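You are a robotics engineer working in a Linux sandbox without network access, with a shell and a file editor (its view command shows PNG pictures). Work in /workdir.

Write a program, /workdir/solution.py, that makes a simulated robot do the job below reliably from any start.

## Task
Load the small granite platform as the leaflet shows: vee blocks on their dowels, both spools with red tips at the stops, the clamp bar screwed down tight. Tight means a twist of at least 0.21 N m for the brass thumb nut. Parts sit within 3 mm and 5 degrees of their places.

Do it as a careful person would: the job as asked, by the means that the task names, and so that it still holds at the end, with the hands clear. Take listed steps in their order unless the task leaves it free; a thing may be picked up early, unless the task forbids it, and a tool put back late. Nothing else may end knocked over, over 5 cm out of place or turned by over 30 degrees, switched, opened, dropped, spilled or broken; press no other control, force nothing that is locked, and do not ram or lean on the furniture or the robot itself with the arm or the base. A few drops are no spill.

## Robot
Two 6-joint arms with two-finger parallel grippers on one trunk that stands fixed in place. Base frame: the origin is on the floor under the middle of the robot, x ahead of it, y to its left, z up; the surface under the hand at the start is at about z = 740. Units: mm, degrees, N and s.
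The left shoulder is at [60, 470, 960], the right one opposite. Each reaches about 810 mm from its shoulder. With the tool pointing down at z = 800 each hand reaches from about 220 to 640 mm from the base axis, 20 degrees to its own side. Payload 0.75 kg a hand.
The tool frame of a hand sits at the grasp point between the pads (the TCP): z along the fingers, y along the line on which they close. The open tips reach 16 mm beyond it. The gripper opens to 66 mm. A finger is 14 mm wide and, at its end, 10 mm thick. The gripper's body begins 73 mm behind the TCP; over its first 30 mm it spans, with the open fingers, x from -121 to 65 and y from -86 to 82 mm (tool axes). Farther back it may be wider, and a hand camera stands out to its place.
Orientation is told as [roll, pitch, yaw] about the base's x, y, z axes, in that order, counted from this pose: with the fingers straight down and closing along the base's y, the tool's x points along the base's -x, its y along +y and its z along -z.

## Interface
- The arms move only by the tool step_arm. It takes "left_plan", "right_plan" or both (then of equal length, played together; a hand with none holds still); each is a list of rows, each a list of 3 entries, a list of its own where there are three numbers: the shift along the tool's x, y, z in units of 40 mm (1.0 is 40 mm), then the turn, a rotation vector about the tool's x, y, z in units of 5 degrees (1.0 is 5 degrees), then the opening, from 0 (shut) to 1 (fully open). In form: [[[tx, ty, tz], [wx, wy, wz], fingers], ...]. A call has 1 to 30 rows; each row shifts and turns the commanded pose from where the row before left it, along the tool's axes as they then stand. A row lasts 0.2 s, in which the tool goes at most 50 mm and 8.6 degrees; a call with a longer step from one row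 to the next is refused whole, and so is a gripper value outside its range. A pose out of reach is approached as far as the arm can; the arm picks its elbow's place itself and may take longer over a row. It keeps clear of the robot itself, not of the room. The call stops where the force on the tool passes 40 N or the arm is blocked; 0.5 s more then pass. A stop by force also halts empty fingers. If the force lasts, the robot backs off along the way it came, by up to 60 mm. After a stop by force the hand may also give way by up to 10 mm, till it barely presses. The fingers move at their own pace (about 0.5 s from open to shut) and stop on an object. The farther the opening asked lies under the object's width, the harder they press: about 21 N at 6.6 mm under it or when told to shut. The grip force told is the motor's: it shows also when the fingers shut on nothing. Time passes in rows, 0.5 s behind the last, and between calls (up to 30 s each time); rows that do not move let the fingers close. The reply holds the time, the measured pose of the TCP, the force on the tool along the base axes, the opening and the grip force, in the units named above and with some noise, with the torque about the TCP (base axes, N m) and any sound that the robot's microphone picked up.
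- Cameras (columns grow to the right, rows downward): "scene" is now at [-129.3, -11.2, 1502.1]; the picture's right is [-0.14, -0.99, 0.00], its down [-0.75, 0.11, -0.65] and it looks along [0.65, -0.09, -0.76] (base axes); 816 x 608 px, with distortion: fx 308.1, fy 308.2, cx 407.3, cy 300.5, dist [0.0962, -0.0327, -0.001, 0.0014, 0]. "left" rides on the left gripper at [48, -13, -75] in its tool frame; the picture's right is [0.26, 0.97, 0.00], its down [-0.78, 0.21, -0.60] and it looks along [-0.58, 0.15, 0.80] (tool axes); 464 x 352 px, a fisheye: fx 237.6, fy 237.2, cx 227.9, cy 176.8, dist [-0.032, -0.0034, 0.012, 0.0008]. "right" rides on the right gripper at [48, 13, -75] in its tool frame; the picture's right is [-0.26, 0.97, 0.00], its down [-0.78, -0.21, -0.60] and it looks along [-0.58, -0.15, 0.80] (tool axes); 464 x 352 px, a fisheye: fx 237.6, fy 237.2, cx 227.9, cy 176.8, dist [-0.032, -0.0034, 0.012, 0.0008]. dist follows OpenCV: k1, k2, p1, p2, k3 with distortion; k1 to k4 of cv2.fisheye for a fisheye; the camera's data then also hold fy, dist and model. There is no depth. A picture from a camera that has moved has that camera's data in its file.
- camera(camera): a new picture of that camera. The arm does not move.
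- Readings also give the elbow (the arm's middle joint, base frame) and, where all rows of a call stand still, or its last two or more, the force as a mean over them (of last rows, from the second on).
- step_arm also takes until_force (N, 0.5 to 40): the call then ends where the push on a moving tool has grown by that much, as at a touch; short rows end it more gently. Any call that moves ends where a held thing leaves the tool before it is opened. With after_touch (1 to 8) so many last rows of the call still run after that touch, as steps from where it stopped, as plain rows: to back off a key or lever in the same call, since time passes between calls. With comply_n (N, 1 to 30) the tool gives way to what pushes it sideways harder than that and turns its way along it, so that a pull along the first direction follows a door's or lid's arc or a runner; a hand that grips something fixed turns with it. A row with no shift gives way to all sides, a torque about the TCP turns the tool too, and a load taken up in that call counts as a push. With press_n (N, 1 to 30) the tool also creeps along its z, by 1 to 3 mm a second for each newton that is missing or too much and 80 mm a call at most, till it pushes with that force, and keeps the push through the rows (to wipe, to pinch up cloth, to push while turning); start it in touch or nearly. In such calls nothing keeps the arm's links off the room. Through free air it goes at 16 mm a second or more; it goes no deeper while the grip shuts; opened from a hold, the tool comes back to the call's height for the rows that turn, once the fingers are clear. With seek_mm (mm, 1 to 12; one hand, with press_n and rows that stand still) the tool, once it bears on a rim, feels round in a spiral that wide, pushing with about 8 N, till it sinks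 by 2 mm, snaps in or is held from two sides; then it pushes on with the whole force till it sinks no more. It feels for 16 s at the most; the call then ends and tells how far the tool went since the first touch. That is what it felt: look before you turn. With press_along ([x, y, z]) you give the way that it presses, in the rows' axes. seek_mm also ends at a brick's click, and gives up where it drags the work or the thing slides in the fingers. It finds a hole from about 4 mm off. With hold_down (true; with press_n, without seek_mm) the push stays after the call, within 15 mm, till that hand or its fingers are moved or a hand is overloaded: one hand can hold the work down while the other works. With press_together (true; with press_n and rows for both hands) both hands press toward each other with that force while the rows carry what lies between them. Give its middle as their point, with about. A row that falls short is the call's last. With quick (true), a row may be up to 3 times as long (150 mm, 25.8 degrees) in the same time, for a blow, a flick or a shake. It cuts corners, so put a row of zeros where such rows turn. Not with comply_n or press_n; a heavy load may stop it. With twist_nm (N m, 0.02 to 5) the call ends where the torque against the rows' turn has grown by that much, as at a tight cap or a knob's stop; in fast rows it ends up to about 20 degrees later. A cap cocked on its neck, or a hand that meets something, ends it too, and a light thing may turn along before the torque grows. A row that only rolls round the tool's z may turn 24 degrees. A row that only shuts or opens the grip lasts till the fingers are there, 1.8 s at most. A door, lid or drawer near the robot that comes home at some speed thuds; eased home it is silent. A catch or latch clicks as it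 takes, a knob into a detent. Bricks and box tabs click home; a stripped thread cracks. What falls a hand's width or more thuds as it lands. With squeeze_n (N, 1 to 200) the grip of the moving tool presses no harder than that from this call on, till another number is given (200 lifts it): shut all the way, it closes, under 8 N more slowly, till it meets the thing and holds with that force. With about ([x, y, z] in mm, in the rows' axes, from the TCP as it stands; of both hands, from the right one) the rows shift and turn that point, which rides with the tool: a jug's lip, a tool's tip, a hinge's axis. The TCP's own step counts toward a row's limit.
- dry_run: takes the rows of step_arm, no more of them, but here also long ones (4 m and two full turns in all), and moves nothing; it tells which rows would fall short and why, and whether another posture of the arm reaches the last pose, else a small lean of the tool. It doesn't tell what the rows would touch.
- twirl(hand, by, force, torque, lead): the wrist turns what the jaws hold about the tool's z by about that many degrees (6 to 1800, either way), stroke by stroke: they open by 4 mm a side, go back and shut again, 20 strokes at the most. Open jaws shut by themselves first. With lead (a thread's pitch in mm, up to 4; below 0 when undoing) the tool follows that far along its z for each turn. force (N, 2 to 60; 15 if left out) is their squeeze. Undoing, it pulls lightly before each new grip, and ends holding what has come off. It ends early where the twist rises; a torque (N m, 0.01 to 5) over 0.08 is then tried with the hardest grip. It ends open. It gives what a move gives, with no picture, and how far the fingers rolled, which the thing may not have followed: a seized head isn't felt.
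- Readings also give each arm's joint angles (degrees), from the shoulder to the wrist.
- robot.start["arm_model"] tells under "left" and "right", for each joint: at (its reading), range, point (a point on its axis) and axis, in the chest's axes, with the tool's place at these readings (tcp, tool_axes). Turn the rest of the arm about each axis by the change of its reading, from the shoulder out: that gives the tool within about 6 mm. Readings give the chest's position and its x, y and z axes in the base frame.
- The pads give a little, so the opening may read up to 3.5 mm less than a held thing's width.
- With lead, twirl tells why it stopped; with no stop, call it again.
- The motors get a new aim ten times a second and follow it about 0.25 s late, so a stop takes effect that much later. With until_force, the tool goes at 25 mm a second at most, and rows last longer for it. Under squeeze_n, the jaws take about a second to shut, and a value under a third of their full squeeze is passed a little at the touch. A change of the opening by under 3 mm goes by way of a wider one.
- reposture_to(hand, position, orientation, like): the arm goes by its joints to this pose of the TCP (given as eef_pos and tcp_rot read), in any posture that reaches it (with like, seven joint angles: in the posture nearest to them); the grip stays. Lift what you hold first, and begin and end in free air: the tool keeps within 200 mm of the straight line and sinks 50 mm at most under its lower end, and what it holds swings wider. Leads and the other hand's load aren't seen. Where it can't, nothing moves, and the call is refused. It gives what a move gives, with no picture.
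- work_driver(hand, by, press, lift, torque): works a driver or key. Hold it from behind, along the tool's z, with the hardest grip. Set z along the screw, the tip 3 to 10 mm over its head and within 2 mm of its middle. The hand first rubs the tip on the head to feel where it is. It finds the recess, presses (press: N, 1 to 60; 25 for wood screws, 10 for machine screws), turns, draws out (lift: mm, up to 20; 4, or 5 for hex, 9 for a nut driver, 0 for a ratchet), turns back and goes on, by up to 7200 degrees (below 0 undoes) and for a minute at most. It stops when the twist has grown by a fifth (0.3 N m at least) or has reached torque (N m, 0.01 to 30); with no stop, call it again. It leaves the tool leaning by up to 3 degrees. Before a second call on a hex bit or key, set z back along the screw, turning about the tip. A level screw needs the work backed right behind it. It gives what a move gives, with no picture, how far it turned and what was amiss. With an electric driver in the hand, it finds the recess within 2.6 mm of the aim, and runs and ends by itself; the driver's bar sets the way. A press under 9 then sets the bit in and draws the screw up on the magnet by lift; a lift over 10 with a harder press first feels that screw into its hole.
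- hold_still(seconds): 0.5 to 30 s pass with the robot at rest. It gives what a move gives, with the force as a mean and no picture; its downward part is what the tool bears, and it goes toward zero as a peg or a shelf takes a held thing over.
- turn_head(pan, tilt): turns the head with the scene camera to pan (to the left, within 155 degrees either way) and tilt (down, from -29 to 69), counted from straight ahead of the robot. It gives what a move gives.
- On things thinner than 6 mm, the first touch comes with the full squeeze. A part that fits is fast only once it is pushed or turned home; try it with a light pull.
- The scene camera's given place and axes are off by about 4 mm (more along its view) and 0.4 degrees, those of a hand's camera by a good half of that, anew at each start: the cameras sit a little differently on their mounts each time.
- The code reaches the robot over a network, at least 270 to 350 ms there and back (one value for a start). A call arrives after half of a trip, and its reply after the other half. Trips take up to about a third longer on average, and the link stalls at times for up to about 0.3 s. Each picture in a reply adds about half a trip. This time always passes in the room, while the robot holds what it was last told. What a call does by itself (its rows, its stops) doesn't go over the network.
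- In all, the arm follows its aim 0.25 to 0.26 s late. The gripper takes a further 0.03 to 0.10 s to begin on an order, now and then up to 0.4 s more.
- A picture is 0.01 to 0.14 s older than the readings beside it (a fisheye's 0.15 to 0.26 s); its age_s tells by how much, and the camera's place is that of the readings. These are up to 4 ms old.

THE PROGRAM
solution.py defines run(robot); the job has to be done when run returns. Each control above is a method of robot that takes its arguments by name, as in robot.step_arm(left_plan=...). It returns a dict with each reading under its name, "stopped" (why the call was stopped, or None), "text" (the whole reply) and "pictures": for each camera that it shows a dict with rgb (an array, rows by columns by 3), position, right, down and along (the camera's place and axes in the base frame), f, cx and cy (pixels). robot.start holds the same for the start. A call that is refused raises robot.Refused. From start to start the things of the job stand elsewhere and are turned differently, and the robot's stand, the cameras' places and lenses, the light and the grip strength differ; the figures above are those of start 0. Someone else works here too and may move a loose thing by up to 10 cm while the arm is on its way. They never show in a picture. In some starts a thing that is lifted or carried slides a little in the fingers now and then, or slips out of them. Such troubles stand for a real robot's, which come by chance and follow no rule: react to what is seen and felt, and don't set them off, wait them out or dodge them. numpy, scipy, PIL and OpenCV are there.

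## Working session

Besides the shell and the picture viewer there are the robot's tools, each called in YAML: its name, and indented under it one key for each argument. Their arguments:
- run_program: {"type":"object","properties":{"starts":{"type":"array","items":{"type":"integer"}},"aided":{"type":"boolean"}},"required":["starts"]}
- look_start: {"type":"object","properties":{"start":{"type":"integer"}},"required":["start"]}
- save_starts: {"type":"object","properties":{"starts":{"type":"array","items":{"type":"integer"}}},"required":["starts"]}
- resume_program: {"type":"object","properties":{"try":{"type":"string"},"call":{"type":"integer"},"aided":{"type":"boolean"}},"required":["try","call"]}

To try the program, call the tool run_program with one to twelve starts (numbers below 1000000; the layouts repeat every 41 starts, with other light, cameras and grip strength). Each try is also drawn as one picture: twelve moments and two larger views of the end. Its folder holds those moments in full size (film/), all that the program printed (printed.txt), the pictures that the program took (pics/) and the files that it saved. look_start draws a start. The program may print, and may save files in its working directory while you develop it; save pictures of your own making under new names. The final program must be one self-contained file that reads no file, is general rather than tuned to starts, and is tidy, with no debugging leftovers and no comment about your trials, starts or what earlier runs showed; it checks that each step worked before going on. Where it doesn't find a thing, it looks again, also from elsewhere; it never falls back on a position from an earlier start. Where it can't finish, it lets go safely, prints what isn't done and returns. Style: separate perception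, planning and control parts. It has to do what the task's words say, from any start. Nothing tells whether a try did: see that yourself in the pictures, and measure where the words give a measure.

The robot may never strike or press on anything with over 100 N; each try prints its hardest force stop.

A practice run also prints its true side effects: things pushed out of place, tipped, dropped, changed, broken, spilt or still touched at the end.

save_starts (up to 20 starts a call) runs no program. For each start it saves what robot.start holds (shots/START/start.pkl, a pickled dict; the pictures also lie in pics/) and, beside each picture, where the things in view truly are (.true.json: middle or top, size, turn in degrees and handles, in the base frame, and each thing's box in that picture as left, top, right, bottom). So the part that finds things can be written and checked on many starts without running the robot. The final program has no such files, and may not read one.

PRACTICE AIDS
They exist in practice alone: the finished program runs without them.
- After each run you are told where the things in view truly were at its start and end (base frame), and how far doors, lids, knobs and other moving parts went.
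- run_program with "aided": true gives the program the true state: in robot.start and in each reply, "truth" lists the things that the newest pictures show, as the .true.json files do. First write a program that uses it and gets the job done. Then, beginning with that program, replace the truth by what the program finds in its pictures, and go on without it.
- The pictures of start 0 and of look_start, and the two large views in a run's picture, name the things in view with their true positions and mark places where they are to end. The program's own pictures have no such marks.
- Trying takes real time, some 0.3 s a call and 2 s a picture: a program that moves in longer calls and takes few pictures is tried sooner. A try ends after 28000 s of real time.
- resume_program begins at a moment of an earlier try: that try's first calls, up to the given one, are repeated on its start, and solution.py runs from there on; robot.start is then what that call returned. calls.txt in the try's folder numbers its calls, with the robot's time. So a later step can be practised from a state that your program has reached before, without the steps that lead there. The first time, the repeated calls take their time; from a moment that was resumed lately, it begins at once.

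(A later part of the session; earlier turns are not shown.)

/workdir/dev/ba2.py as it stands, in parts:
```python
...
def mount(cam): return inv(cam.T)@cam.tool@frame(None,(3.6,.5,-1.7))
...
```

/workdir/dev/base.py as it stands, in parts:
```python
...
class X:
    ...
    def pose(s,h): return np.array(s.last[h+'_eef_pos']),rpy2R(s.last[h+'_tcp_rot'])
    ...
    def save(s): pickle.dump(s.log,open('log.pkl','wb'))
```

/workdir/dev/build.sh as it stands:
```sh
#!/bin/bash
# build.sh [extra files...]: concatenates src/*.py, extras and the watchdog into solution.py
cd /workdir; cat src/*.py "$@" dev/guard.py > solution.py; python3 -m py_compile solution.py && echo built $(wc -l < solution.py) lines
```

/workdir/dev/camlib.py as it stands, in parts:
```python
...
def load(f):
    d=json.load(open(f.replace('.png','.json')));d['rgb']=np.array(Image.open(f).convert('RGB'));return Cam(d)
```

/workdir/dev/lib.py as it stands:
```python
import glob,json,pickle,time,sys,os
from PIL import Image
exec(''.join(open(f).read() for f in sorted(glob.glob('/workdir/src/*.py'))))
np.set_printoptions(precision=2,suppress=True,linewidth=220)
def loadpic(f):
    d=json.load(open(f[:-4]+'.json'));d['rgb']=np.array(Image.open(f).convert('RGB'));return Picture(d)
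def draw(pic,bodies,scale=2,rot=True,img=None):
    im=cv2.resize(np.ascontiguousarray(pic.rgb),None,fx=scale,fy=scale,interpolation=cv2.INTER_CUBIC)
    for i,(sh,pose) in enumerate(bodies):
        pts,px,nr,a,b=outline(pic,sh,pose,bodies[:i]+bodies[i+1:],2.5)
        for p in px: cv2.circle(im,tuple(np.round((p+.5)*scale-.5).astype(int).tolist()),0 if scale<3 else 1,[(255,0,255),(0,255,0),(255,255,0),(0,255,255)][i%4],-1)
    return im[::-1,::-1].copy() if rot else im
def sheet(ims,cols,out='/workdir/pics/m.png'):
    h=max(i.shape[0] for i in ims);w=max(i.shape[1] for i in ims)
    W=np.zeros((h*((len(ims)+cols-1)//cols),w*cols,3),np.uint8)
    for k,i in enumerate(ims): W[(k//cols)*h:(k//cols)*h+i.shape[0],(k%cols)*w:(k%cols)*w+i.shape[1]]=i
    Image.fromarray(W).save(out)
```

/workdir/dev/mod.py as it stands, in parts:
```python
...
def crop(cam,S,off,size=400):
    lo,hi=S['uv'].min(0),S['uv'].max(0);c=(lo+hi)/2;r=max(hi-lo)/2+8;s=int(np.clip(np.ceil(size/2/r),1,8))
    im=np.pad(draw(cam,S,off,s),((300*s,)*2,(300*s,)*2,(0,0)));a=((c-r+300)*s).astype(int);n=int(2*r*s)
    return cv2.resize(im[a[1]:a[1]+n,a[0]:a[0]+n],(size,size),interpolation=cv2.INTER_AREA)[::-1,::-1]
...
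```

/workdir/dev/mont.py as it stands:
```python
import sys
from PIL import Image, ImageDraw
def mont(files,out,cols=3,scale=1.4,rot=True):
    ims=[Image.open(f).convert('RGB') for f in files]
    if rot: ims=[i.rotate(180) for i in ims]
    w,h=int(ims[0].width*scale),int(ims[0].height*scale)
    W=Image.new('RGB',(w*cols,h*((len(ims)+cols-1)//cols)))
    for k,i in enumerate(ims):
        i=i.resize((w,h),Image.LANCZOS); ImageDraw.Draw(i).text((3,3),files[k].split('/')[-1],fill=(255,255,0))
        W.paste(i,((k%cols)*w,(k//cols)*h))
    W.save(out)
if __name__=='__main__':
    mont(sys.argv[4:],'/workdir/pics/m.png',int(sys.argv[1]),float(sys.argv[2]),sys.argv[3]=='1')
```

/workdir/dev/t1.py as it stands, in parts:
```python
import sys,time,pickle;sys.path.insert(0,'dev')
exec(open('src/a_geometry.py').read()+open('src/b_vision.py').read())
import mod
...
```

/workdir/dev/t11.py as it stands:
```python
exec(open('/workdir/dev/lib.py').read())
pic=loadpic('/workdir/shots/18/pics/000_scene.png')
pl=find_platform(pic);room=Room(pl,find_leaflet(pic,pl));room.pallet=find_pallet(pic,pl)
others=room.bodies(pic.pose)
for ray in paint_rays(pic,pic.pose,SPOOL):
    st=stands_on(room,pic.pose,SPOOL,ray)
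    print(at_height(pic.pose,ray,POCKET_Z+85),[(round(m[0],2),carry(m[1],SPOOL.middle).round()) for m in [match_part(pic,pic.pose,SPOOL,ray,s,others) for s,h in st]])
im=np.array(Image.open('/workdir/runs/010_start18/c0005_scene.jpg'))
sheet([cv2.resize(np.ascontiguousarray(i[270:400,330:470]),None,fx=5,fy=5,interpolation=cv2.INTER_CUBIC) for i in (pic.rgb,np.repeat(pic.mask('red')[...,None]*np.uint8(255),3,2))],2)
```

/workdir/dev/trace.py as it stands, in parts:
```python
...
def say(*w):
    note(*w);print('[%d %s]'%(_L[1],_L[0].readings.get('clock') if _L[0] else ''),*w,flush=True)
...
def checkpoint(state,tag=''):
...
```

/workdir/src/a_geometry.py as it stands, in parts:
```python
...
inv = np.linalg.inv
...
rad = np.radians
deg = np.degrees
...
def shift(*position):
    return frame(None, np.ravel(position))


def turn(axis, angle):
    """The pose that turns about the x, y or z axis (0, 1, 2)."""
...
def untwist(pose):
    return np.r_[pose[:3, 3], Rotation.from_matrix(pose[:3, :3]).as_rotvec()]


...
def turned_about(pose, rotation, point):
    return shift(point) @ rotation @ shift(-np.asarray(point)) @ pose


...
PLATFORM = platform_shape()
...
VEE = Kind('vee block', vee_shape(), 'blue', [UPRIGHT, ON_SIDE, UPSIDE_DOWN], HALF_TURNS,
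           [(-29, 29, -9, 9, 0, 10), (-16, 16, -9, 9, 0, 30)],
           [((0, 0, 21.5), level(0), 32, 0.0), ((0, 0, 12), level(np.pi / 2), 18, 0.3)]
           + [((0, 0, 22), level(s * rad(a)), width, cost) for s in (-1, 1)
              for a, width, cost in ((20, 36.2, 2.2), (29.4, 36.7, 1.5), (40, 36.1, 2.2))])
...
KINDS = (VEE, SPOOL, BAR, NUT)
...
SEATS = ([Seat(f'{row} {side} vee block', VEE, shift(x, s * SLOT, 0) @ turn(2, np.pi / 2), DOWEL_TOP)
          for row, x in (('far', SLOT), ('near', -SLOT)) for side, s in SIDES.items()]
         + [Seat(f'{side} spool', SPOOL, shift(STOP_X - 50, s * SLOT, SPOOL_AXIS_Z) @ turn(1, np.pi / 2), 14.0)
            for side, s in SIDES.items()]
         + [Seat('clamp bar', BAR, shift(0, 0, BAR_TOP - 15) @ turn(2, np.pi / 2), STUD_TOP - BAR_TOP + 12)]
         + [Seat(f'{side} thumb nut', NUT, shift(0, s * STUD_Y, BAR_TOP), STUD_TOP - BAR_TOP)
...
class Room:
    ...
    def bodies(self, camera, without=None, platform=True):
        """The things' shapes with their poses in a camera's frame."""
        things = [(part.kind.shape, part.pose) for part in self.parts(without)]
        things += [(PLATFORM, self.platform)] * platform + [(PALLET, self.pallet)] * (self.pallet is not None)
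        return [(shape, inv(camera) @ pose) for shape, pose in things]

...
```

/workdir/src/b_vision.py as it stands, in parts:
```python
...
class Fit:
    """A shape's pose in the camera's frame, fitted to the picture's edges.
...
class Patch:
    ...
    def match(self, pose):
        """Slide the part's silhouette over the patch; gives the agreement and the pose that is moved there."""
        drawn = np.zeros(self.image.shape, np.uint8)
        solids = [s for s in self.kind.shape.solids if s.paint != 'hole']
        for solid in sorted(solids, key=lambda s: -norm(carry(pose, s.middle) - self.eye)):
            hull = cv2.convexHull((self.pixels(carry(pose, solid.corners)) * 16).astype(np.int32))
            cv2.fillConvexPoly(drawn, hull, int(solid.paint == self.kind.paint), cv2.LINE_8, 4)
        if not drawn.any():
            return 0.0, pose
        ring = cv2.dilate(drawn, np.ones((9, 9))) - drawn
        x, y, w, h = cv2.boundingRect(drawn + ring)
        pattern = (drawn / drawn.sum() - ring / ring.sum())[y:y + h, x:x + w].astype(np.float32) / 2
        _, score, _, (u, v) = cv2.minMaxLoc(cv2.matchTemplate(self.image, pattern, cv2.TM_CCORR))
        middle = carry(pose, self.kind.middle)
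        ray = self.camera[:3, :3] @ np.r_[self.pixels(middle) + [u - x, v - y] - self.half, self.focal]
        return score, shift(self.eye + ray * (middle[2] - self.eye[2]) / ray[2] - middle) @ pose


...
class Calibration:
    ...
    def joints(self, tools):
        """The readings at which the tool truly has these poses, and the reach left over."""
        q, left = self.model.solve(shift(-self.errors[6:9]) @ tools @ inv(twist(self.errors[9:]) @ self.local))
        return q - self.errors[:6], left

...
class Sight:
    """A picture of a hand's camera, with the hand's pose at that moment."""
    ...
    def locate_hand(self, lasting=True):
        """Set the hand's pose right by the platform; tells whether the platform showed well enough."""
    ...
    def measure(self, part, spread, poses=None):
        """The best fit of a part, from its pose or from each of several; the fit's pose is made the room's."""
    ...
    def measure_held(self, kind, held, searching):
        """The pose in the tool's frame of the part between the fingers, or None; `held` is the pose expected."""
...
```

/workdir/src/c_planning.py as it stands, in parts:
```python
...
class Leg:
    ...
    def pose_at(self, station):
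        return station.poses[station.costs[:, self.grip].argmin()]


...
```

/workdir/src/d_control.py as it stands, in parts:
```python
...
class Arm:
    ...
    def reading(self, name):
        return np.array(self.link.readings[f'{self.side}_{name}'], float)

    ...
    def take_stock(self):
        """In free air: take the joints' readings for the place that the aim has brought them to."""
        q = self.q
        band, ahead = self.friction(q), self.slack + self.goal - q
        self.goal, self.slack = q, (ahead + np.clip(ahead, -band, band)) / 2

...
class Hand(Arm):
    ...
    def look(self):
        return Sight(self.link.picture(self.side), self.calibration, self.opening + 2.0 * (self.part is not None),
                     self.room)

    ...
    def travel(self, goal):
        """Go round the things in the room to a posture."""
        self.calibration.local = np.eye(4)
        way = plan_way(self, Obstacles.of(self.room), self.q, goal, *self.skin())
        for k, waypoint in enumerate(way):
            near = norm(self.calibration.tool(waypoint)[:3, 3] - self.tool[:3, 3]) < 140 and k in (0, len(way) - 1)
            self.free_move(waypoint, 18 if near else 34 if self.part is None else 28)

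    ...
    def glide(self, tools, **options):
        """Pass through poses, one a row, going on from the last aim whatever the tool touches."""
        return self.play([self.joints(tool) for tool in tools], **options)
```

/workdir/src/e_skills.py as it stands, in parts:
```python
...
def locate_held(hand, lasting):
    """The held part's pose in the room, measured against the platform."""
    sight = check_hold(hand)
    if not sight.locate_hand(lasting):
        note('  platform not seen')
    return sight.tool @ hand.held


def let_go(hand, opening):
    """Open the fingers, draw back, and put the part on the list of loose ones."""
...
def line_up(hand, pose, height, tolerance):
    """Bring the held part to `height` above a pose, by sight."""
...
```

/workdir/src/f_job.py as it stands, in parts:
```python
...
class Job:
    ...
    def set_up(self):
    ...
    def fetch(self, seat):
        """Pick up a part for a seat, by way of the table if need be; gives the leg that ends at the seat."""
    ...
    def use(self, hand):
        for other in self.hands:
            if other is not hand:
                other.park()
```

View /workdir/pics/m.png

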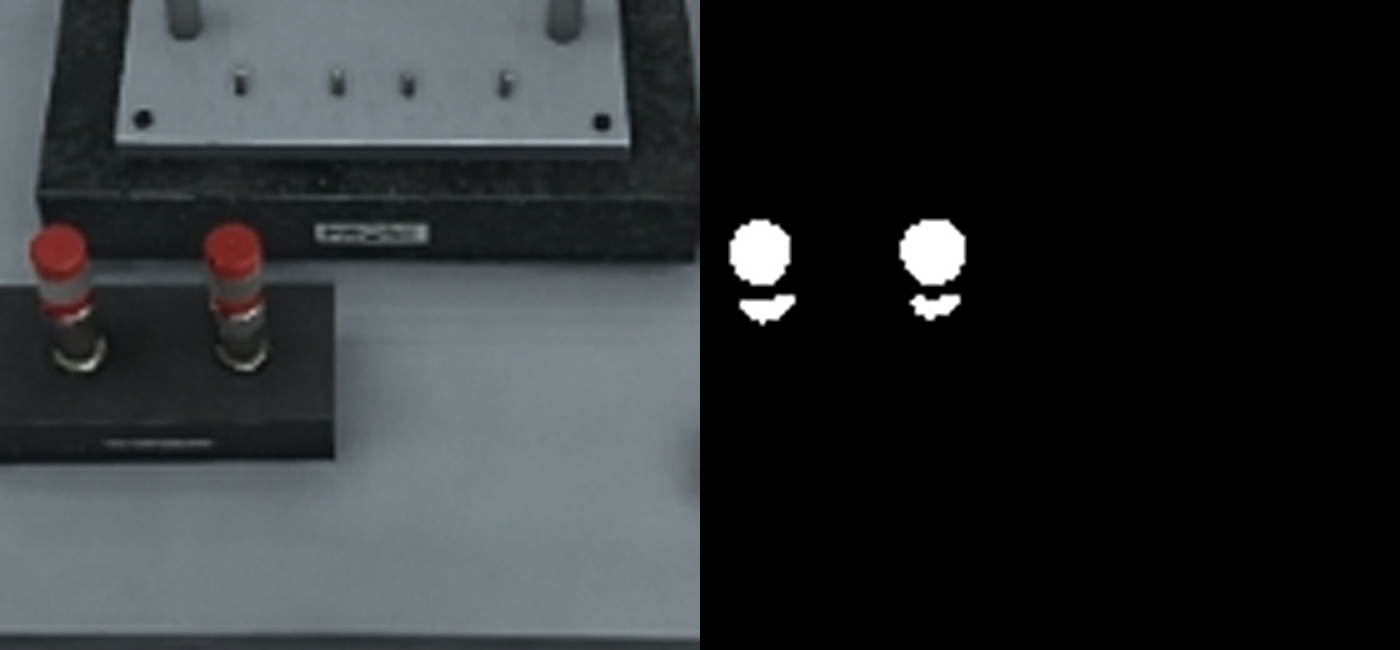

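```bash
cd /workdir; python3 - <<'EOF'
s=open('src/b_vision.py').read()
s=s.replace('''        _, score, _, (u, v) = cv2.minMaxLoc(cv2.matchTemplate(self.image, pattern, cv2.TM_CCORR))
''','''        scores = cv2.matchTemplate(self.image, pattern, cv2.TM_CCORR)
        covering = np.pad(drawn + ring, 2 * self.half)[3 * self.half + y::-1, 3 * self.half + x::-1]
        _, score, _, (u, v) = cv2.minMaxLoc(scores * covering[:scores.shape[0], :scores.shape[1]])
''')
s=s.replace('''"""Slide the part's silhouette over the patch; gives''','''"""Slide the part's silhouette over the patch's middle; gives''')
open('src/b_vision.py','w').write(s)
EOF
python3 dev/t11.py; cat dev/t6.py | head -30
cat > dev/x2.py <<'EOF'

LIMIT=900
def run(robot):
    job=Job(robot);job.set_up();checkpoint(job,'set up')
    for seat in SEATS[:4]:
        leg=job.fetch(seat);hand=leg.hand;pose=leg.pose_at(leg.end)
        hand.travel(hand.joints(shift(0,0,seat.rise+18)@pose@inv(hand.held)))
        locate_held(hand,True)
        line_up(hand,pose,seat.rise+3,1.0);checkpoint((job,leg),'lined up')
        tool=pose@inv(hand.held)
        def state(tag,see=True):
            r=hand.tool@hand.held
            o=untwist(shift(-pose[:3,3])@(locate_held(hand,False) if see else r)@inv(pose)@shift(pose[:3,3]))
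            say(tag,'read',r[:3,3]-pose[:3,3],'seen',o[:3],deg(o[3:]),hand.reading('ft_force'));return o
        keep=hand.calibration.local
        def go(ts):
            hand.calibration.local=keep;hand.glide(ts)
        hand.take_stock()
        go([shift(0,0,z)@tool for z in (11,9,7,5,3)]);o=state('down3')
        if o[2]>6:
            for r in (1.2,2.4):
                go([turned_about(shift(r*np.cos(a),r*np.sin(a),3)@tool,turn(2,rad(r*np.sin(a*1.5))),pose[:3,3]) for a in np.linspace(0,4*np.pi,24)]+[shift(0,0,3)@tool]);o=state('wiggle')
                if o[2]<6:break
        go([shift(0,0,z)@tool for z in (1,-1,-3,-5)]);o=state('down-5')
        hand.calibration.local=keep
        part=let_go(hand,seat.kind.widths[leg.grip]+7)
        s=hand.look();s.locate_hand();part.pose=pose;f=s.measure(part,[2,2,4,3,3,3]);o=untwist(inv(pose)@f.pose)
        say('placed',seat.name,hand.side,leg.grip//72,leg.grip%72*5,round(f.share,2),o[:3],deg(o[3:]))
        job.room.loose.remove(part);job.room.seated[seat]=part
    job.use(None)
EOF
dev/build.sh dev/trace.py dev/x2.py
```

```text
[342.69  64.31 838.  ] [(0.6, array([455.,  78., 751.])), (0.86, array([335.,  64., 803.]))]
[342.2  134.52 838.  ] [(0.64, array([453., 164., 751.])), (0.85, array([335., 132., 803.]))]
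[315.17 128.78 838.  ] [(0.5, array([350., 140., 751.])), (0.86, array([334., 133., 803.]))]
[316.23  62.29 838.  ] [(0.43, array([442.,  57., 751.])), (0.86, array([336.,  63., 803.]))]
exec(open('dev/lib.py').read())
NAMES={'blue vee block':VEE,'red-tipped spool':SPOOL,'orange clamp bar':BAR,'brass thumb nut':NUT}
ims=[]
for s in map(int,sys.argv[2:]):
    st=pickle.load(open(f'shots/{s}/start.pkl','rb'));sc=Picture(st['pictures']['scene']);t=time.time()
    W=find_platform(sc);t1=time.time();Lf=find_leaflet(sc,W);t2=time.time();P=find_pallet(sc,W);t3=time.time()
    tr=json.load(open(f'shots/{s}/pics/000_scene.true.json'))['things']
    print(s,'leaflet',carry(Lf@turn(1,-LEAFLET_LEAN),[90,0,0]).round(),deg(np.arctan2(Lf[1,1],Lf[0,1])).round(),[(x['centre'],x['yaw']) for x in tr if x['name'] in('leaflet','twin spool pallet')],None if P is None else (P[:3,3].round(),deg(untwist(P)[5]).round()),np.diff([t,t1,t2,t3]))
    p=sc;cam=p.pose
    others=[(PLATFORM,inv(cam)@W)]+([] if P is None else [(PALLET,inv(cam)@P)])
    bodies=list(others)
    for kind in KINDS:
        for spot,ray in spots_of(p,cam,kind,755 if kind is not SPOOL else 840):
            if spot[0]>W[0,3]+200 or abs(spot[1]-W[1,3])>600: continue
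            stands=[shift(0,0,TABLE_Z)@r for r in kind.rests[:1 if kind is SPOOL else 3]]+([shift(0,0,803)] if kind is SPOOL else [])
            t=time.time();m=match_part(p,cam,kind,ray,stands,others);part=Part(kind,m[0][1])
            T=min([x for x in tr if NAMES.get(x['name']) is kind],key=lambda x:norm(x['centre']-part.middle))
            print('   ',kind.name,[(round(a,2),int(round(b[2,2]))) for a,b in m],(part.middle-T['centre']).round(),round((deg(np.arctan2(part.pose[1,0],part.pose[0,0]))-T['yaw']+90)%180-90),round(time.time()-t,2))
            bodies.append((kind.shape,inv(cam)@part.pose))
    ims.append(draw(p,bodies,1,False))
sheet(ims,2)
built 1613 lines
```

run_program:
  starts: [18,17,0]

```text
start 18: the program ran to its end; ended at 288 s after 147 calls; force stops 0; side effects: none; picture: runs/012_start18/film.png
truly, at the start (base frame, mm): blue vee block middle [364.0, 433.0, 755.0], turned 118.0 degrees; blue vee block middle [322.0, 217.0, 755.0], turned -14.0 degrees; blue vee block middle [558.0, 233.0, 755.0], turned -164.0 degrees; blue vee block middle [438.0, 298.0, 755.0], turned -169.0 degrees; red-tipped spool middle [338.0, 135.0, 803.0], turned -89.0 degrees; red-tipped spool middle [339.0, 65.0, 803.0], turned -89.0 degrees; orange clamp bar middle [351.0, -220.0, 747.0], turned 126.0 degrees; brass thumb nut middle [469.0, -185.0, 748.0], turned -55.0 degrees; brass thumb nut middle [343.0, -365.0, 748.0], turned -176.0 degrees; twin spool pallet middle [338.0, 100.0, 757.0], turned -89.0 degrees
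truly, at the end (base frame, mm): blue vee block middle [533.0, -28.0, 823.0], turned -90.0 degrees; blue vee block middle [533.0, 48.0, 823.0], turned 90.0 degrees; blue vee block middle [457.0, -28.0, 823.0], turned -90.0 degrees; blue vee block middle [470.0, 45.0, 823.0], turned 91.0 degrees; red-tipped spool middle [338.0, 135.0, 803.0], turned -89.0 degrees; red-tipped spool middle [339.0, 65.0, 803.0], turned -89.0 degrees; orange clamp bar middle [351.0, -220.0, 747.0], turned 126.0 degrees; brass thumb nut middle [469.0, -185.0, 748.0], turned -55.0 degrees; brass thumb nut middle [343.0, -365.0, 748.0], turned -176.0 degrees; twin spool pallet middle [338.0, 100.0, 757.0], turned -89.0 degrees; new element middle [375.0, 780.0, 771.0], turned -90.0 degrees
[39 90.8] down3 read [ 0.4 -0.4  2.4] seen [ 0.8 -0.3  2.3] [ 0.1 -0.1  0.1] [1.1 0.2 2. ]
[41 93.3] down-5 read [ 0.9 -0.4 -0.4] seen [ 0.8 -0.2 -0.1] [ 0.3 -0.7  0.1] [-0.9  0.1 10.5]
[44 97.8] placed far left vee block left 3 340 0.86 [-0.2 -0.7 -0.5] [-0.2 -0.4  0.4]
[70 142.1] down3 read [0.1 1.8 2.4] seen [-0.1  0.   1.4] [0.  0.2 0.2] [ 1.3 -0.2  1.8]
[72 144.7] down-5 read [ 0.3  1.  -0.8] seen [ 0.1 -0.3 -0.6] [0.1 0.2 0.3] [-3.4  4.2  8.7]
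[75 149.0] placed far right vee block left 3 35 0.97 [ 0.1 -0.  -1.3] [0.  0.3 0.2]
[103 196.2] down3 read [ 0.7 -0.5 13.6] seen [ 0.5 -1.9 13.7] [-0.2 -0.5  0.3] [ 2.2 -5.3 19.5]
[105 202.8] wiggle read [ 1.2 -1.4 13.5] seen [ 1.3 -2.8 13.7] [-0.2 -0.8 -0.2] [  9.7 -10.5   6.5]
[107 209.6] wiggle read [ 3.4 -2.  13.9] seen [ 3.6 -3.6 14.1] [-0.6 -0.8  0.1] [ 11.7 -11.9   4.8]
[109 212.1] down-5 read [ 3.8 -2.1 13.7] seen [ 3.6 -3.6 13.9] [-0.1 -1.   0.1] [-9.2  9.8 17.2]
[112 216.6] placed near left vee block left 0 5 0.21 [ 3.4  0.7 -1.1] [0.4 0.1 1. ]
[141 274.0] down3 read [-0.1  0.1  4.4] seen [ 0.2 -1.4  4.5] [-0.2 -0.2 -0.2] [-9.2 14.4  0. ]
[143 276.5] down-5 read [ 0.3 -0.1  2.8] seen [ 0.2 -1.4  3. ] [-0.3 -0.3  0.1] [-7.4  7.6  5. ]
[146 280.8] placed near right vee block left 0 30 0.96 [-0.2  0.2 -0.8] [0.2 0.2 0.1]
real 414 cpu 29

start 17: the program crashed; ended at 146 s after 72 calls; force stops 0; side effects: pf vee0 is still touched; picture: runs/012_start17/film.png
truly, at the start (base frame, mm): blue vee block middle [310.0, 313.0, 755.0], turned 136.0 degrees; blue vee block middle [314.0, 107.0, 755.0], turned 25.0 degrees; blue vee block middle [451.0, 347.0, 755.0], turned -21.0 degrees; blue vee block middle [387.0, 150.0, 755.0], turned 108.0 degrees; red-tipped spool middle [336.0, 3.0, 803.0], turned -117.0 degrees; red-tipped spool middle [305.0, -60.0, 803.0], turned -117.0 degrees; orange clamp bar middle [369.0, -328.0, 747.0], turned 109.0 degrees; brass thumb nut middle [279.0, -167.0, 748.0], turned -147.0 degrees; brass thumb nut middle [434.0, -171.0, 748.0], turned 136.0 degrees; twin spool pallet middle [321.0, -28.0, 757.0], turned -117.0 degrees; leaflet middle [700.0, -80.0, 873.0], turned -104.0 degrees
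truly, at the end (base frame, mm): blue vee block middle [299.0, 309.0, 755.0], turned -164.0 degrees; blue vee block middle [314.0, 107.0, 755.0], turned 25.0 degrees; blue vee block middle [533.0, 48.0, 823.0], turned 90.0 degrees; blue vee block middle [387.0, 150.0, 755.0], turned 108.0 degrees; red-tipped spool middle [336.0, 3.0, 803.0], turned -117.0 degrees; red-tipped spool middle [305.0, -60.0, 803.0], turned -117.0 degrees; orange clamp bar middle [369.0, -328.0, 747.0], turned 109.0 degrees; brass thumb nut middle [279.0, -167.0, 748.0], turned -147.0 degrees; brass thumb nut middle [434.0, -171.0, 748.0], turned 136.0 degrees; twin spool pallet middle [321.0, -28.0, 757.0], turned -117.0 degrees
[55 112.3] down3 read [ 1.  -0.   2.8] seen [ 0.9 -0.1  3. ] [-0.4 -1.6 -0. ] [-4.9  4.7  0.2]
[57 114.8] down-5 read [ 1.1 -0.5 -0.2] seen [ 1.1 -0.1 -0.2] [ 0.3 -1.2  0.4] [-0.8 -0.2  9.2]
[60 123.0] placed far left vee block left 3 340 0.9 [-0.3 -0.  -1. ] [ 1.9 -0.3 -0.1]
real 216 cpu 26
Traceback (most recent call last):
  File "solution.py", line 1610, in run
    _plain_run(robot)
    ~~~~~~~~~~^^^^^^^
  File "solution.py", line 1568, in run
    leg=job.fetch(seat);hand=leg.hand;pose=leg.pose_at(leg.end)
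  File "solution.py", line 1510, in fetch
    pick(hand, leg)
    ~~~~^^^^^^^^^^^
  File "solution.py", line 1388, in pick
    raise Setback(f'the grip on the {kind.name} is not as planned')
<run_path>.Setback: the grip on the vee block is not as planned

start 0: the program crashed; ended at 65 s after 26 calls; force stops 0; side effects: none; picture: runs/012_start0/film.png
truly, at the start (base frame, mm): blue vee block middle [349.0, 316.0, 755.0], turned 57.0 degrees; blue vee block middle [305.0, 144.0, 755.0], turned 158.0 degrees; blue vee block middle [477.0, 176.0, 755.0], turned -23.0 degrees; blue vee block middle [378.0, 89.0, 755.0], turned 134.0 degrees; red-tipped spool middle [347.0, -19.0, 803.0], turned -115.0 degrees; red-tipped spool middle [318.0, -83.0, 803.0], turned -115.0 degrees; orange clamp bar middle [418.0, -339.0, 747.0], turned 81.0 degrees; brass thumb nut middle [282.0, -447.0, 748.0], turned 137.0 degrees; brass thumb nut middle [534.0, -240.0, 748.0], turned 51.0 degrees; twin spool pallet middle [332.0, -51.0, 757.0], turned -115.0 degrees
truly, at the end (base frame, mm): blue vee block middle [349.0, 316.0, 755.0], turned 57.0 degrees; blue vee block middle [305.0, 144.0, 755.0], turned 158.0 degrees; blue vee block middle [477.0, 176.0, 755.0], turned -23.0 degrees; blue vee block middle [378.0, 89.0, 755.0], turned 134.0 degrees; red-tipped spool middle [347.0, -19.0, 803.0], turned -115.0 degrees; red-tipped spool middle [318.0, -83.0, 803.0], turned -115.0 degrees; orange clamp bar middle [418.0, -339.0, 747.0], turned 81.0 degrees; brass thumb nut middle [282.0, -447.0, 748.0], turned 137.0 degrees; brass thumb nut middle [534.0, -240.0, 748.0], turned 51.0 degrees; twin spool pallet middle [332.0, -51.0, 757.0],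 turned -115.0 degrees; new element middle [375.0, 730.0, 771.0], turned -90.0 degrees
real 91 cpu 8
Traceback (most recent call last):
  File "solution.py", line 1610, in run
    _plain_run(robot)
    ~~~~~~~~~~^^^^^^^
  File "solution.py", line 1568, in run
    leg=job.fetch(seat);hand=leg.hand;pose=leg.pose_at(leg.end)
  File "solution.py", line 1510, in fetch
    pick(hand, leg)
    ~~~~^^^^^^^^^^^
  File "solution.py", line 1382, in pick
    hand.settle(backed_off(part.pose @ grip, distance), 1.5 if distance else 1.0)
    ~~~~~~~~~~~^^^^^^^^^^^^^^^^^^^^^^^^^^^^^^^^^^^^^^^^^^^^^^^^^^^^^^^^^^^^^^^^^^
  File "solution.py", line 1315, in settle
    raise Setback(f'the {self.side} hand does not get to its place')
<run_path>.Setback: the right hand does not get to its place
```

```bash
cd /workdir; sed -n '/^\[8[0-9] /,/^\[113 /p' runs/012_start18/log.txt | cut -c1-170 | grep -v "step_arm" | tail -32; tail -12 runs/012_start17/log.txt | cut -c1-170; tail -9 runs/012_start0/log.txt | cut -c1-170; ls runs/012_start17/*.jpg | tail -3;  ls runs/012_start0/*.jpg | tail -3;  python3 dev/mont.py 3 1.3 1 runs/012_start18/c0{101,103,109}_left.jpg $(ls runs/012_start17/*.jpg | tail -2) $(ls runs/012_start0/*.jpg | tail -1)
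```

```text
[82 167.2] pick vee block 20 share 0.88 156 [-0.1 -0.5 -4.3] [0.4 0.4 0. ] [0.1 0.1 0.3]
[84 169.7] pick vee block 0 share 0.9 167 [-0.1  0.1 -0.2] [ 0.  -0.1  0.2] [0.1 0.1 0.2]
[89 176.4] gripped 31.3 of 32.0 33.0
[91 177.9]   held 31.3 moved [ 0.9  0.1 -0.6] [-0.  -0.  -0.1] F [-1.1  0.7 -7.5]
[95 186.7]   held 31.3 moved [-0.3  0.   0.2] [-0.2  0.3 -0.1] F [ 1.7 -2.6  2.6]
[101 193.4]   held 31.3 moved [ 0.1  0.  -0.2] [ 0.1 -0.3  0. ] F [-11.2  10.5   1.1]
[101 193.4]   line up 13.0 [-0.5 -1.3  0.9] [0.1 0.2 0. ]
[101 193.4] CHECKPOINT lined up
[103 196.2]   held 31.3 moved [-0.1 -0.   0.1] [ 0.2  0.1 -0. ] F [ 2.2 -5.3 19.5]
[103 196.2] down3 read [ 0.7 -0.5 13.6] seen [ 0.5 -1.9 13.7] [-0.2 -0.5  0.3] [ 2.2 -5.3 19.5]
[105 202.8]   held 31.3 moved [ 0.   0.  -0.1] [ 0.2 -0.1 -0.1] F [  9.7 -10.5   6.5]
[105 202.8] wiggle read [ 1.2 -1.4 13.5] seen [ 1.3 -2.8 13.7] [-0.2 -0.8 -0.2] [  9.7 -10.5   6.5]
[107 209.6]   held 31.3 moved [ 0.1  0.  -0.1] [-0.1 -0.2  0. ] F [ 11.7 -11.9   4.8]
[107 209.6] wiggle read [ 3.4 -2.  13.9] seen [ 3.6 -3.6 14.1] [-0.6 -0.8  0.1] [ 11.7 -11.9   4.8]
[109 212.1]   held 31.4 moved [-0.  -0.  -0.1] [ 0.7 -0.2  0.1] F [-9.2  9.8 17.2]
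[109 212.1] down-5 read [ 3.8 -2.1 13.7] seen [ 3.6 -3.6 13.9] [-0.1 -1.   0.1] [-9.2  9.8 17.2]
[112 216.6] placed near left vee block left 0 5 0.21 [ 3.4  0.7 -1.1] [0.4 0.1 1. ]
[62 129.0] leg far right vee block left 3 35 True 2.5
[63 135.4]       . step_arm left 15 [331.8 318.3 818.7] F [-6.2  1.9  0.8] T [ 0.1 -2.2  0.3] o 65.7 0.1  
[64 136.7]       . step_arm left 1 [332.  318.  819.1] F [-5.7  3.4  1.1] T [-0.5 -2.1  1.1] o 49.9 0.0  
[65 136.7] pick vee block 20 share 0.94 144 [ 0.5  0.3 -6. ] [ 2.2  0.1 -0.4] [0.1 0.1 0.4]
[66 139.2]       . step_arm left 5 [323.4 318.1 788.2] F [ 0.5 -1.1  3.7] T [ 0.4  2.1 -0.8] o 49.9 0.1  
[67 140.2]       . step_arm left 1 [324.6 317.6 787.7] F [0.8 0.6 2.3] T [ 0.3  1.5 -0.8] o 49.9 0.0  
[68 141.3]       . step_arm left 1 [324.4 316.2 787.3] F [-4.4  2.3  3. ] T [ 0.3  2.4 -0.9] o 49.9 0.0  
[69 141.3] pick vee block 0 share 0.94 163 [-0.2 -0.   0.7] [ 0.1  0.2 -0.1] [0.1 0.  0.3]
[70 143.4]       . step_arm left 3 [318.9 313.1 769.4] F [ 2.6 -0.6  3.5] T [ 0.2  2.1 -0.9] o 49.9 0.1  
[71 144.4]       . step_arm left 1 [317.9 313.1 768.8] F [0.3 0.8 0.9] T [-0.2 -0.5  0.6] o 49.9 0.0  
[72 145.7]       . step_arm left 1 [317.3 312.5 769.1] F [0.5 0.8 2.6] T [-0.1 -0.4 -0.2] o 17.9 21.8  
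[72 145.7] gripped 17.9 of 36.7 21.8
[19 48.3] CHECKPOINT set up
[20 55.1]       . step_arm right 23 [268.3 122.3 864.9] F [-2.9 -8.3  0.3] T [-1.6  0.9 -0.3] o 66.0 0.1  
[21 55.1] inspect 0.97 128 [ 1.8 -2.2  0. ] [  0.   -0.    1.  734.2]
[21 55.1] leg far left vee block right 6 330 True 2.6
[22 60.1]       . step_arm right 10 [302.4 134.6 811.3] F [-1.8 -4.5  3.2] T [-1.3  0.2  0.8] o 66.0 0.1  
[23 61.3]       . step_arm right 1 [303.1 134.2 810.5] F [-3.5 -7.1  1. ] T [ 1.2 -1.1 -0.6] o 49.7 0.1  
[24 61.3] pick vee block 20 share 0.96 184 [ 0.5 -0.6 -1.3] [ 0.3  0.2 -0.5] [0.1 0.2 0.2]
[25 63.4]       . step_arm right 3 [302.1 143.5 787.1] F [-1.6 -3.4  2.3] T [-1.3  1.3  0.2] o 49.7 0.0  
[26 64.4]       . step_arm right 1 [300.8 141.4 783.5] F [ 4.8 10.1 -3.6] T [ 0.3 -0.8 -0.4] o 49.7 0.1  
runs/012_start17/c0062_left.jpg
runs/012_start17/c0065_left.jpg
runs/012_start17/c0069_left.jpg
runs/012_start0/c0018_right.jpg
runs/012_start0/c0021_right.jpg
runs/012_start0/c0024_right.jpg
```

View /workdir/pics/m.png

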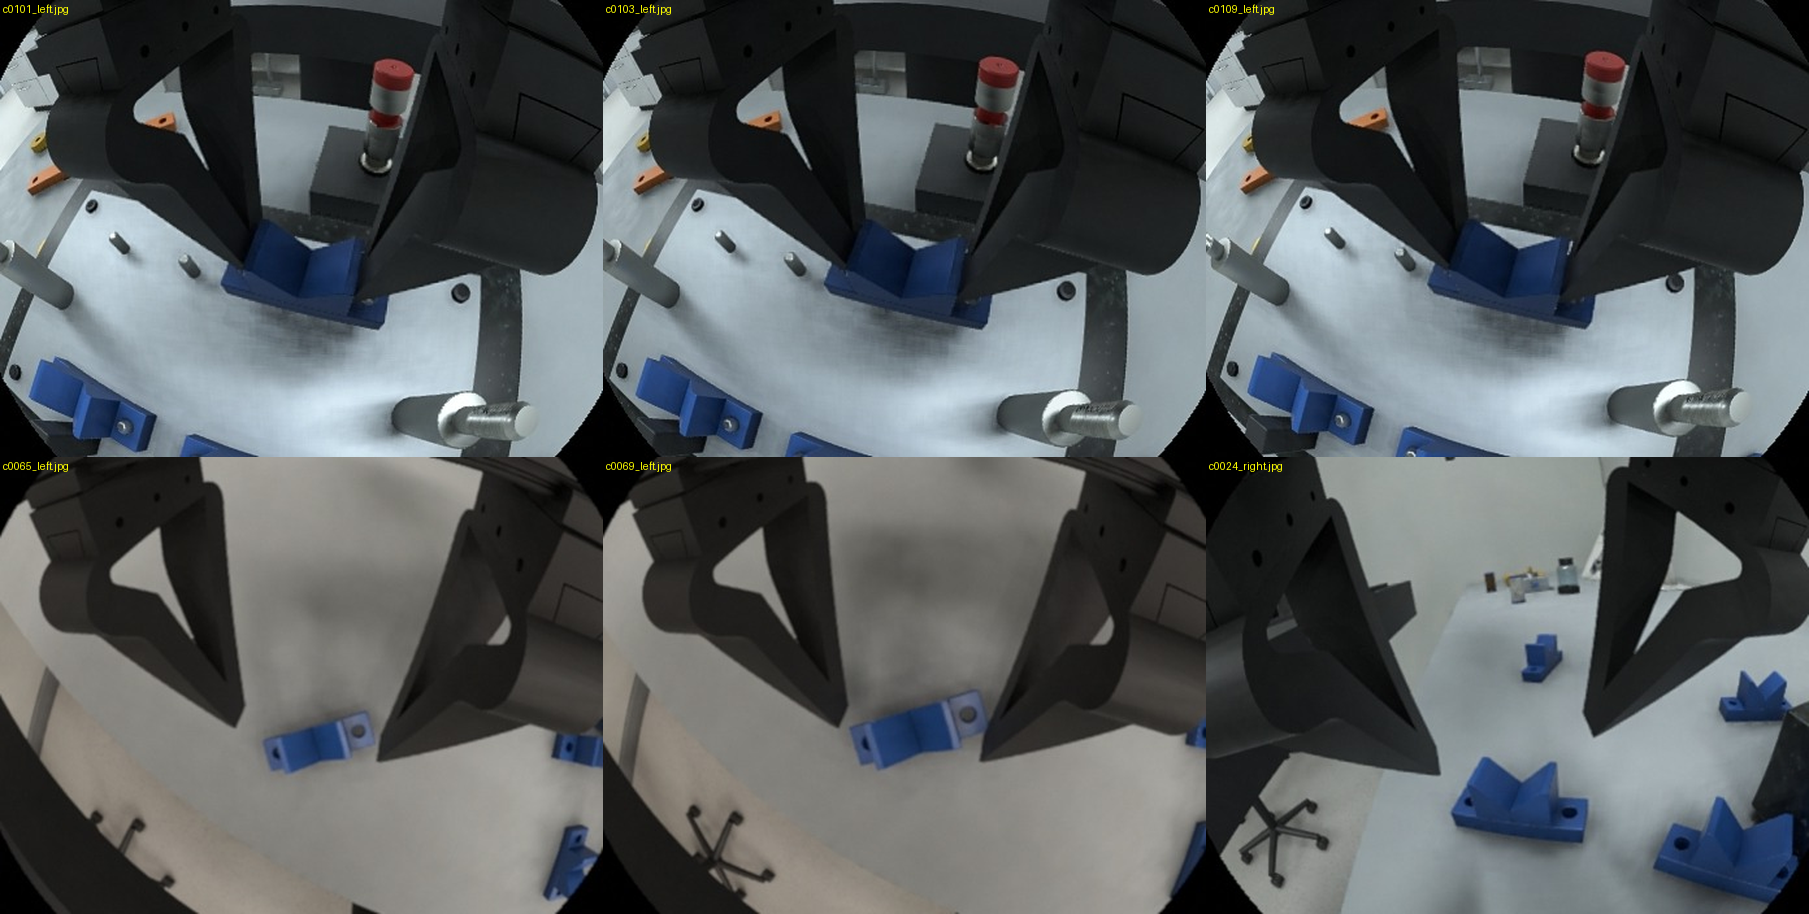

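```bash
cd /workdir; python3 -c "
from PIL import Image
import numpy as np
W=Image.new('RGB',(1800,900))
def c(f,box,pos,size):
    W.paste(Image.open(f).rotate(180).crop(box).resize(size,Image.BICUBIC),pos)
c('runs/012_start18/c0101_left.jpg',(70,165,170,225),(0,0),(900,540))
c('runs/012_start18/c0101_left.jpg',(15,270,125,350),(0,540),(495,360))
c('runs/012_start18/c0146_left.jpg',(140,130,364,352),(900,0),(900,900))
W.save('pics/m.png')"; grep -n "^\[13[0-9]\|^\[14" runs/012_start18/log.txt | cut -c1-170
```

```text
12:[14 32.7] calibrate right True [-1.7  0.3  0.1  3.  -0.1  3. ] [-2.4 -0.7 -1.4  0.1 -0.   0. ]
151:[130 258.1]       . step_arm left 30 [503.3  82.4 964.6] F [-11.8  10.6  -5.1] T [-0.8 -1.2  0. ] o 31.2 33.1  
152:[131 262.6]       . step_arm left 18 [442.9  -9.2 975.3] F [ 3.6 -7.3  2.4] T [1.1 1.7 0.7] o 31.2 32.5  
153:[132 265.0]       . step_arm left 7 [454.  -22.4 856.1] F [ 2.2 -3.8  1.1] T [1.3 1.8 0.8] o 31.2 32.6  
154:[133 265.0]   held 31.2 moved [-0.4  0.1  0.7] [-1.   0.  -0.6] F [ 2.2 -3.8  1.1]
155:[134 267.1]       . step_arm left 2 [453.4 -22.7 841.1] F [-5.4  9.3  0.1] T [-2.2 -0.1 -0.2] o 31.2 32.7  
156:[135 268.1]       . step_arm left 1 [453.3 -23.1 842. ] F [-1.9  2.5 -5.4] T [-1.1 -1.5 -0.4] o 31.2 32.8  
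157:[136 269.1]       . step_arm left 1 [453.7 -23.1 843.1] F [  7.9 -15.8  -4.1] T [1.8 0.5 1.3] o 31.2 33.4  
158:[137 270.2]       . step_arm left 1 [453.5 -22.9 843. ] F [ 11.7 -20.5  -4.5] T [0.4 1.7 0.9] o 31.2 32.8  
159:[138 271.3]       . step_arm left 1 [453.4 -22.9 843.2] F [  8.3 -13.4  -4.5] T [-0.9  0.6  0.3] o 31.2 32.6  
160:[139 271.3]   held 31.2 moved [-0.  0.  0.] [-0.1  0.1 -0.1] F [  8.3 -13.4  -4.5]
161:[139 271.3]   line up 13.0 [-0.1 -1.4 -2.1] [-0.1 -0.1  0.3]
162:[139 271.3] CHECKPOINT lined up
163:[140 274.0]       . step_arm left 5 [453.3 -22.7 836.9] F [-9.2 14.4  0. ] T [-2.1 -0.9 -1.2] o 31.2 32.9  
164:[141 274.0]   held 31.2 moved [ 0.  -0.  -0.1] [-0.1  0.  -0. ] F [-9.2 14.4  0. ]
165:[141 274.0] down3 read [-0.1  0.1  4.4] seen [ 0.2 -1.4  4.5] [-0.2 -0.2 -0.2] [-9.2 14.4  0. ]
166:[142 276.5]       . step_arm left 4 [453.7 -22.8 835.3] F [-7.4  7.6  5. ] T [0.2 2.3 0.2] o 31.2 33.5  
167:[143 276.5]   held 31.2 moved [-0. -0.  0.] [ 0.1 -0.1  0. ] F [-7.4  7.6  5. ]
168:[143 276.5] down-5 read [ 0.3 -0.1  2.8] seen [ 0.2 -1.4  3. ] [-0.3 -0.3  0.1] [-7.4  7.6  5. ]
169:[144 278.6]       . step_arm left 1 [453.8 -22.7 835.3] F [-6.5  5.8  7.3] T [1.6 1.1 0.1] o 38.3 0.1  
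170:[145 280.8]       . step_arm left 6 [439.8 -24.3 882.8] F [ 5.4 -9.4 -3. ] T [1.  0.  0.6] o 39.4 0.2  
171:[146 280.8] placed near right vee block left 0 30 0.96 [-0.2  0.2 -0.8] [0.2 0.2 0.1]
172:[147 287.4]       . step_arm left 24 [ 291.7  429.6 1011.7] F [ 6.6 -2.6  1.1] T [ 0.5 -1.5 -0.2] o 39.4 0.0  
```

View /workdir/pics/m.png

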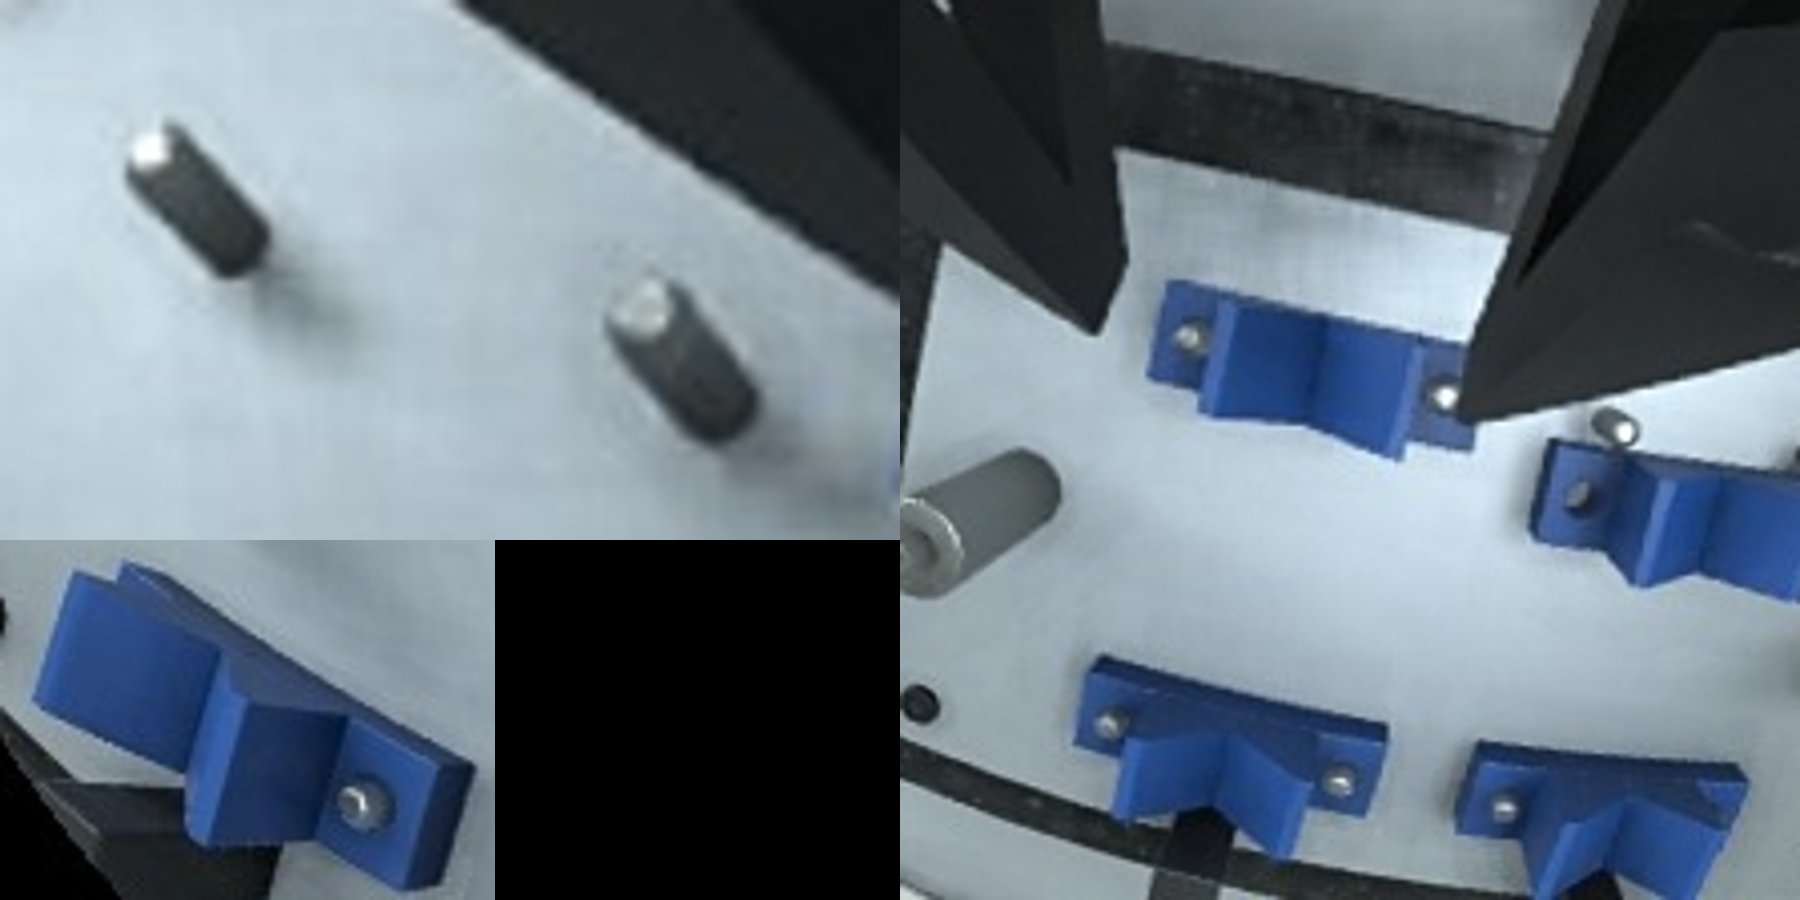

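```bash
cd /workdir; cat >> dev/lib.py <<'EOF'
def load_ck(run,call):
    sys.modules['<run_path>']=sys.modules['__main__'];sh=list(KINDS)+list(SEATS)+[k.shape for k in KINDS]
    class U(pickle.Unpickler):
        def persistent_load(s,i): return None if i=='robot' else sh[i]
    return U(open('/workdir/runs/%s/ck_%d.pkl'%(run,call),'rb')).load()[1]
def pic_of(run,call):
    """the picture of a camera call"""
    calls=[l.split() for l in open(f'/workdir/runs/{run}/calls.txt')];k=sum(c[-1]=='camera' for c in calls[:call])
    fs=[f for f in sorted(glob.glob(f'/workdir/runs/{run}/pics/*.png'),key=lambda f:int(os.path.basename(f).split('_')[0])) if not os.path.basename(f).startswith('000')]
    return loadpic(fs[k-1])
EOF
cat > dev/t12.py <<'EOF'
exec(open('/workdir/dev/lib.py').read())
ims=[]
for ck,c in ((139,143),(101,103)):
    job,leg=load_ck('012_start18',ck);hand=leg.hand;pose=leg.pose_at(leg.end)
    p=pic_of('012_start18',c);s=Sight(p,hand.calibration,33.2,job.room)
    held=s.measure_held(VEE,hand.held,True);s.locate_hand(False)
    P=s.tool@held;o=untwist(shift(-pose[:3,3])@P@inv(pose)@shift(pose[:3,3]));print(o[:3],deg(o[3:]),'held',held[:3,3])
    f=Fit(p,VEE.shape,hand.calibration.mount@held,s.covers[:2]+job.room.bodies(s.camera),inv(s.camera)@shift(P[:3,3]),[3,3,3,3,3,3],(3,2),2.5);print(f.share,f.count,f.doubt[:3],deg(f.doubt[3:]),f.change)
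    f=Fit(p,PLATFORM,inv(s.camera)@job.room.platform,s.covers+job.room.bodies(s.camera,platform=False),inv(s.camera)@shift(P[:3,3]),[3,3,3,3,3,3],(3,2),2.5);print(f.share,f.count,f.doubt[:3],deg(f.doubt[3:]),f.change)
    ims.append(draw(p,[(VEE.shape,hand.calibration.mount@held),(PLATFORM,inv(s.camera)@job.room.platform)]+s.covers[:2]+job.room.bodies(s.camera,platform=False),4)[350:,:])
sheet(ims[:1],1)
EOF
python3 dev/t12.py
```

```text
[ 0.23 -1.37  3.05] [-0.33 -0.24  0.14] held [-9.15  1.41 26.43]
0.9900990099009901 100 [0.18 0.67 0.23] [1.41 0.44 0.18] [ 0.   -0.01  0.01 -0.   -0.    0.  ]
0.940251572327044 299 [0.05 0.09 0.08] [0.05 0.05 0.04] [ 0.    0.   -0.01 -0.   -0.   -0.  ]
[ 0.46 -1.87 13.71] [-0.23 -0.51  0.28] held [ 1.84  0.01 28.3 ]
0.9779411764705882 133 [0.06 0.09 0.18] [0.22 0.26 0.14] [ 0.    0.    0.01 -0.    0.    0.  ]
0.9237057220708447 339 [0.03 0.08 0.08] [0.05 0.05 0.02] [-0.    0.01 -0.01 -0.   -0.   -0.  ]
```

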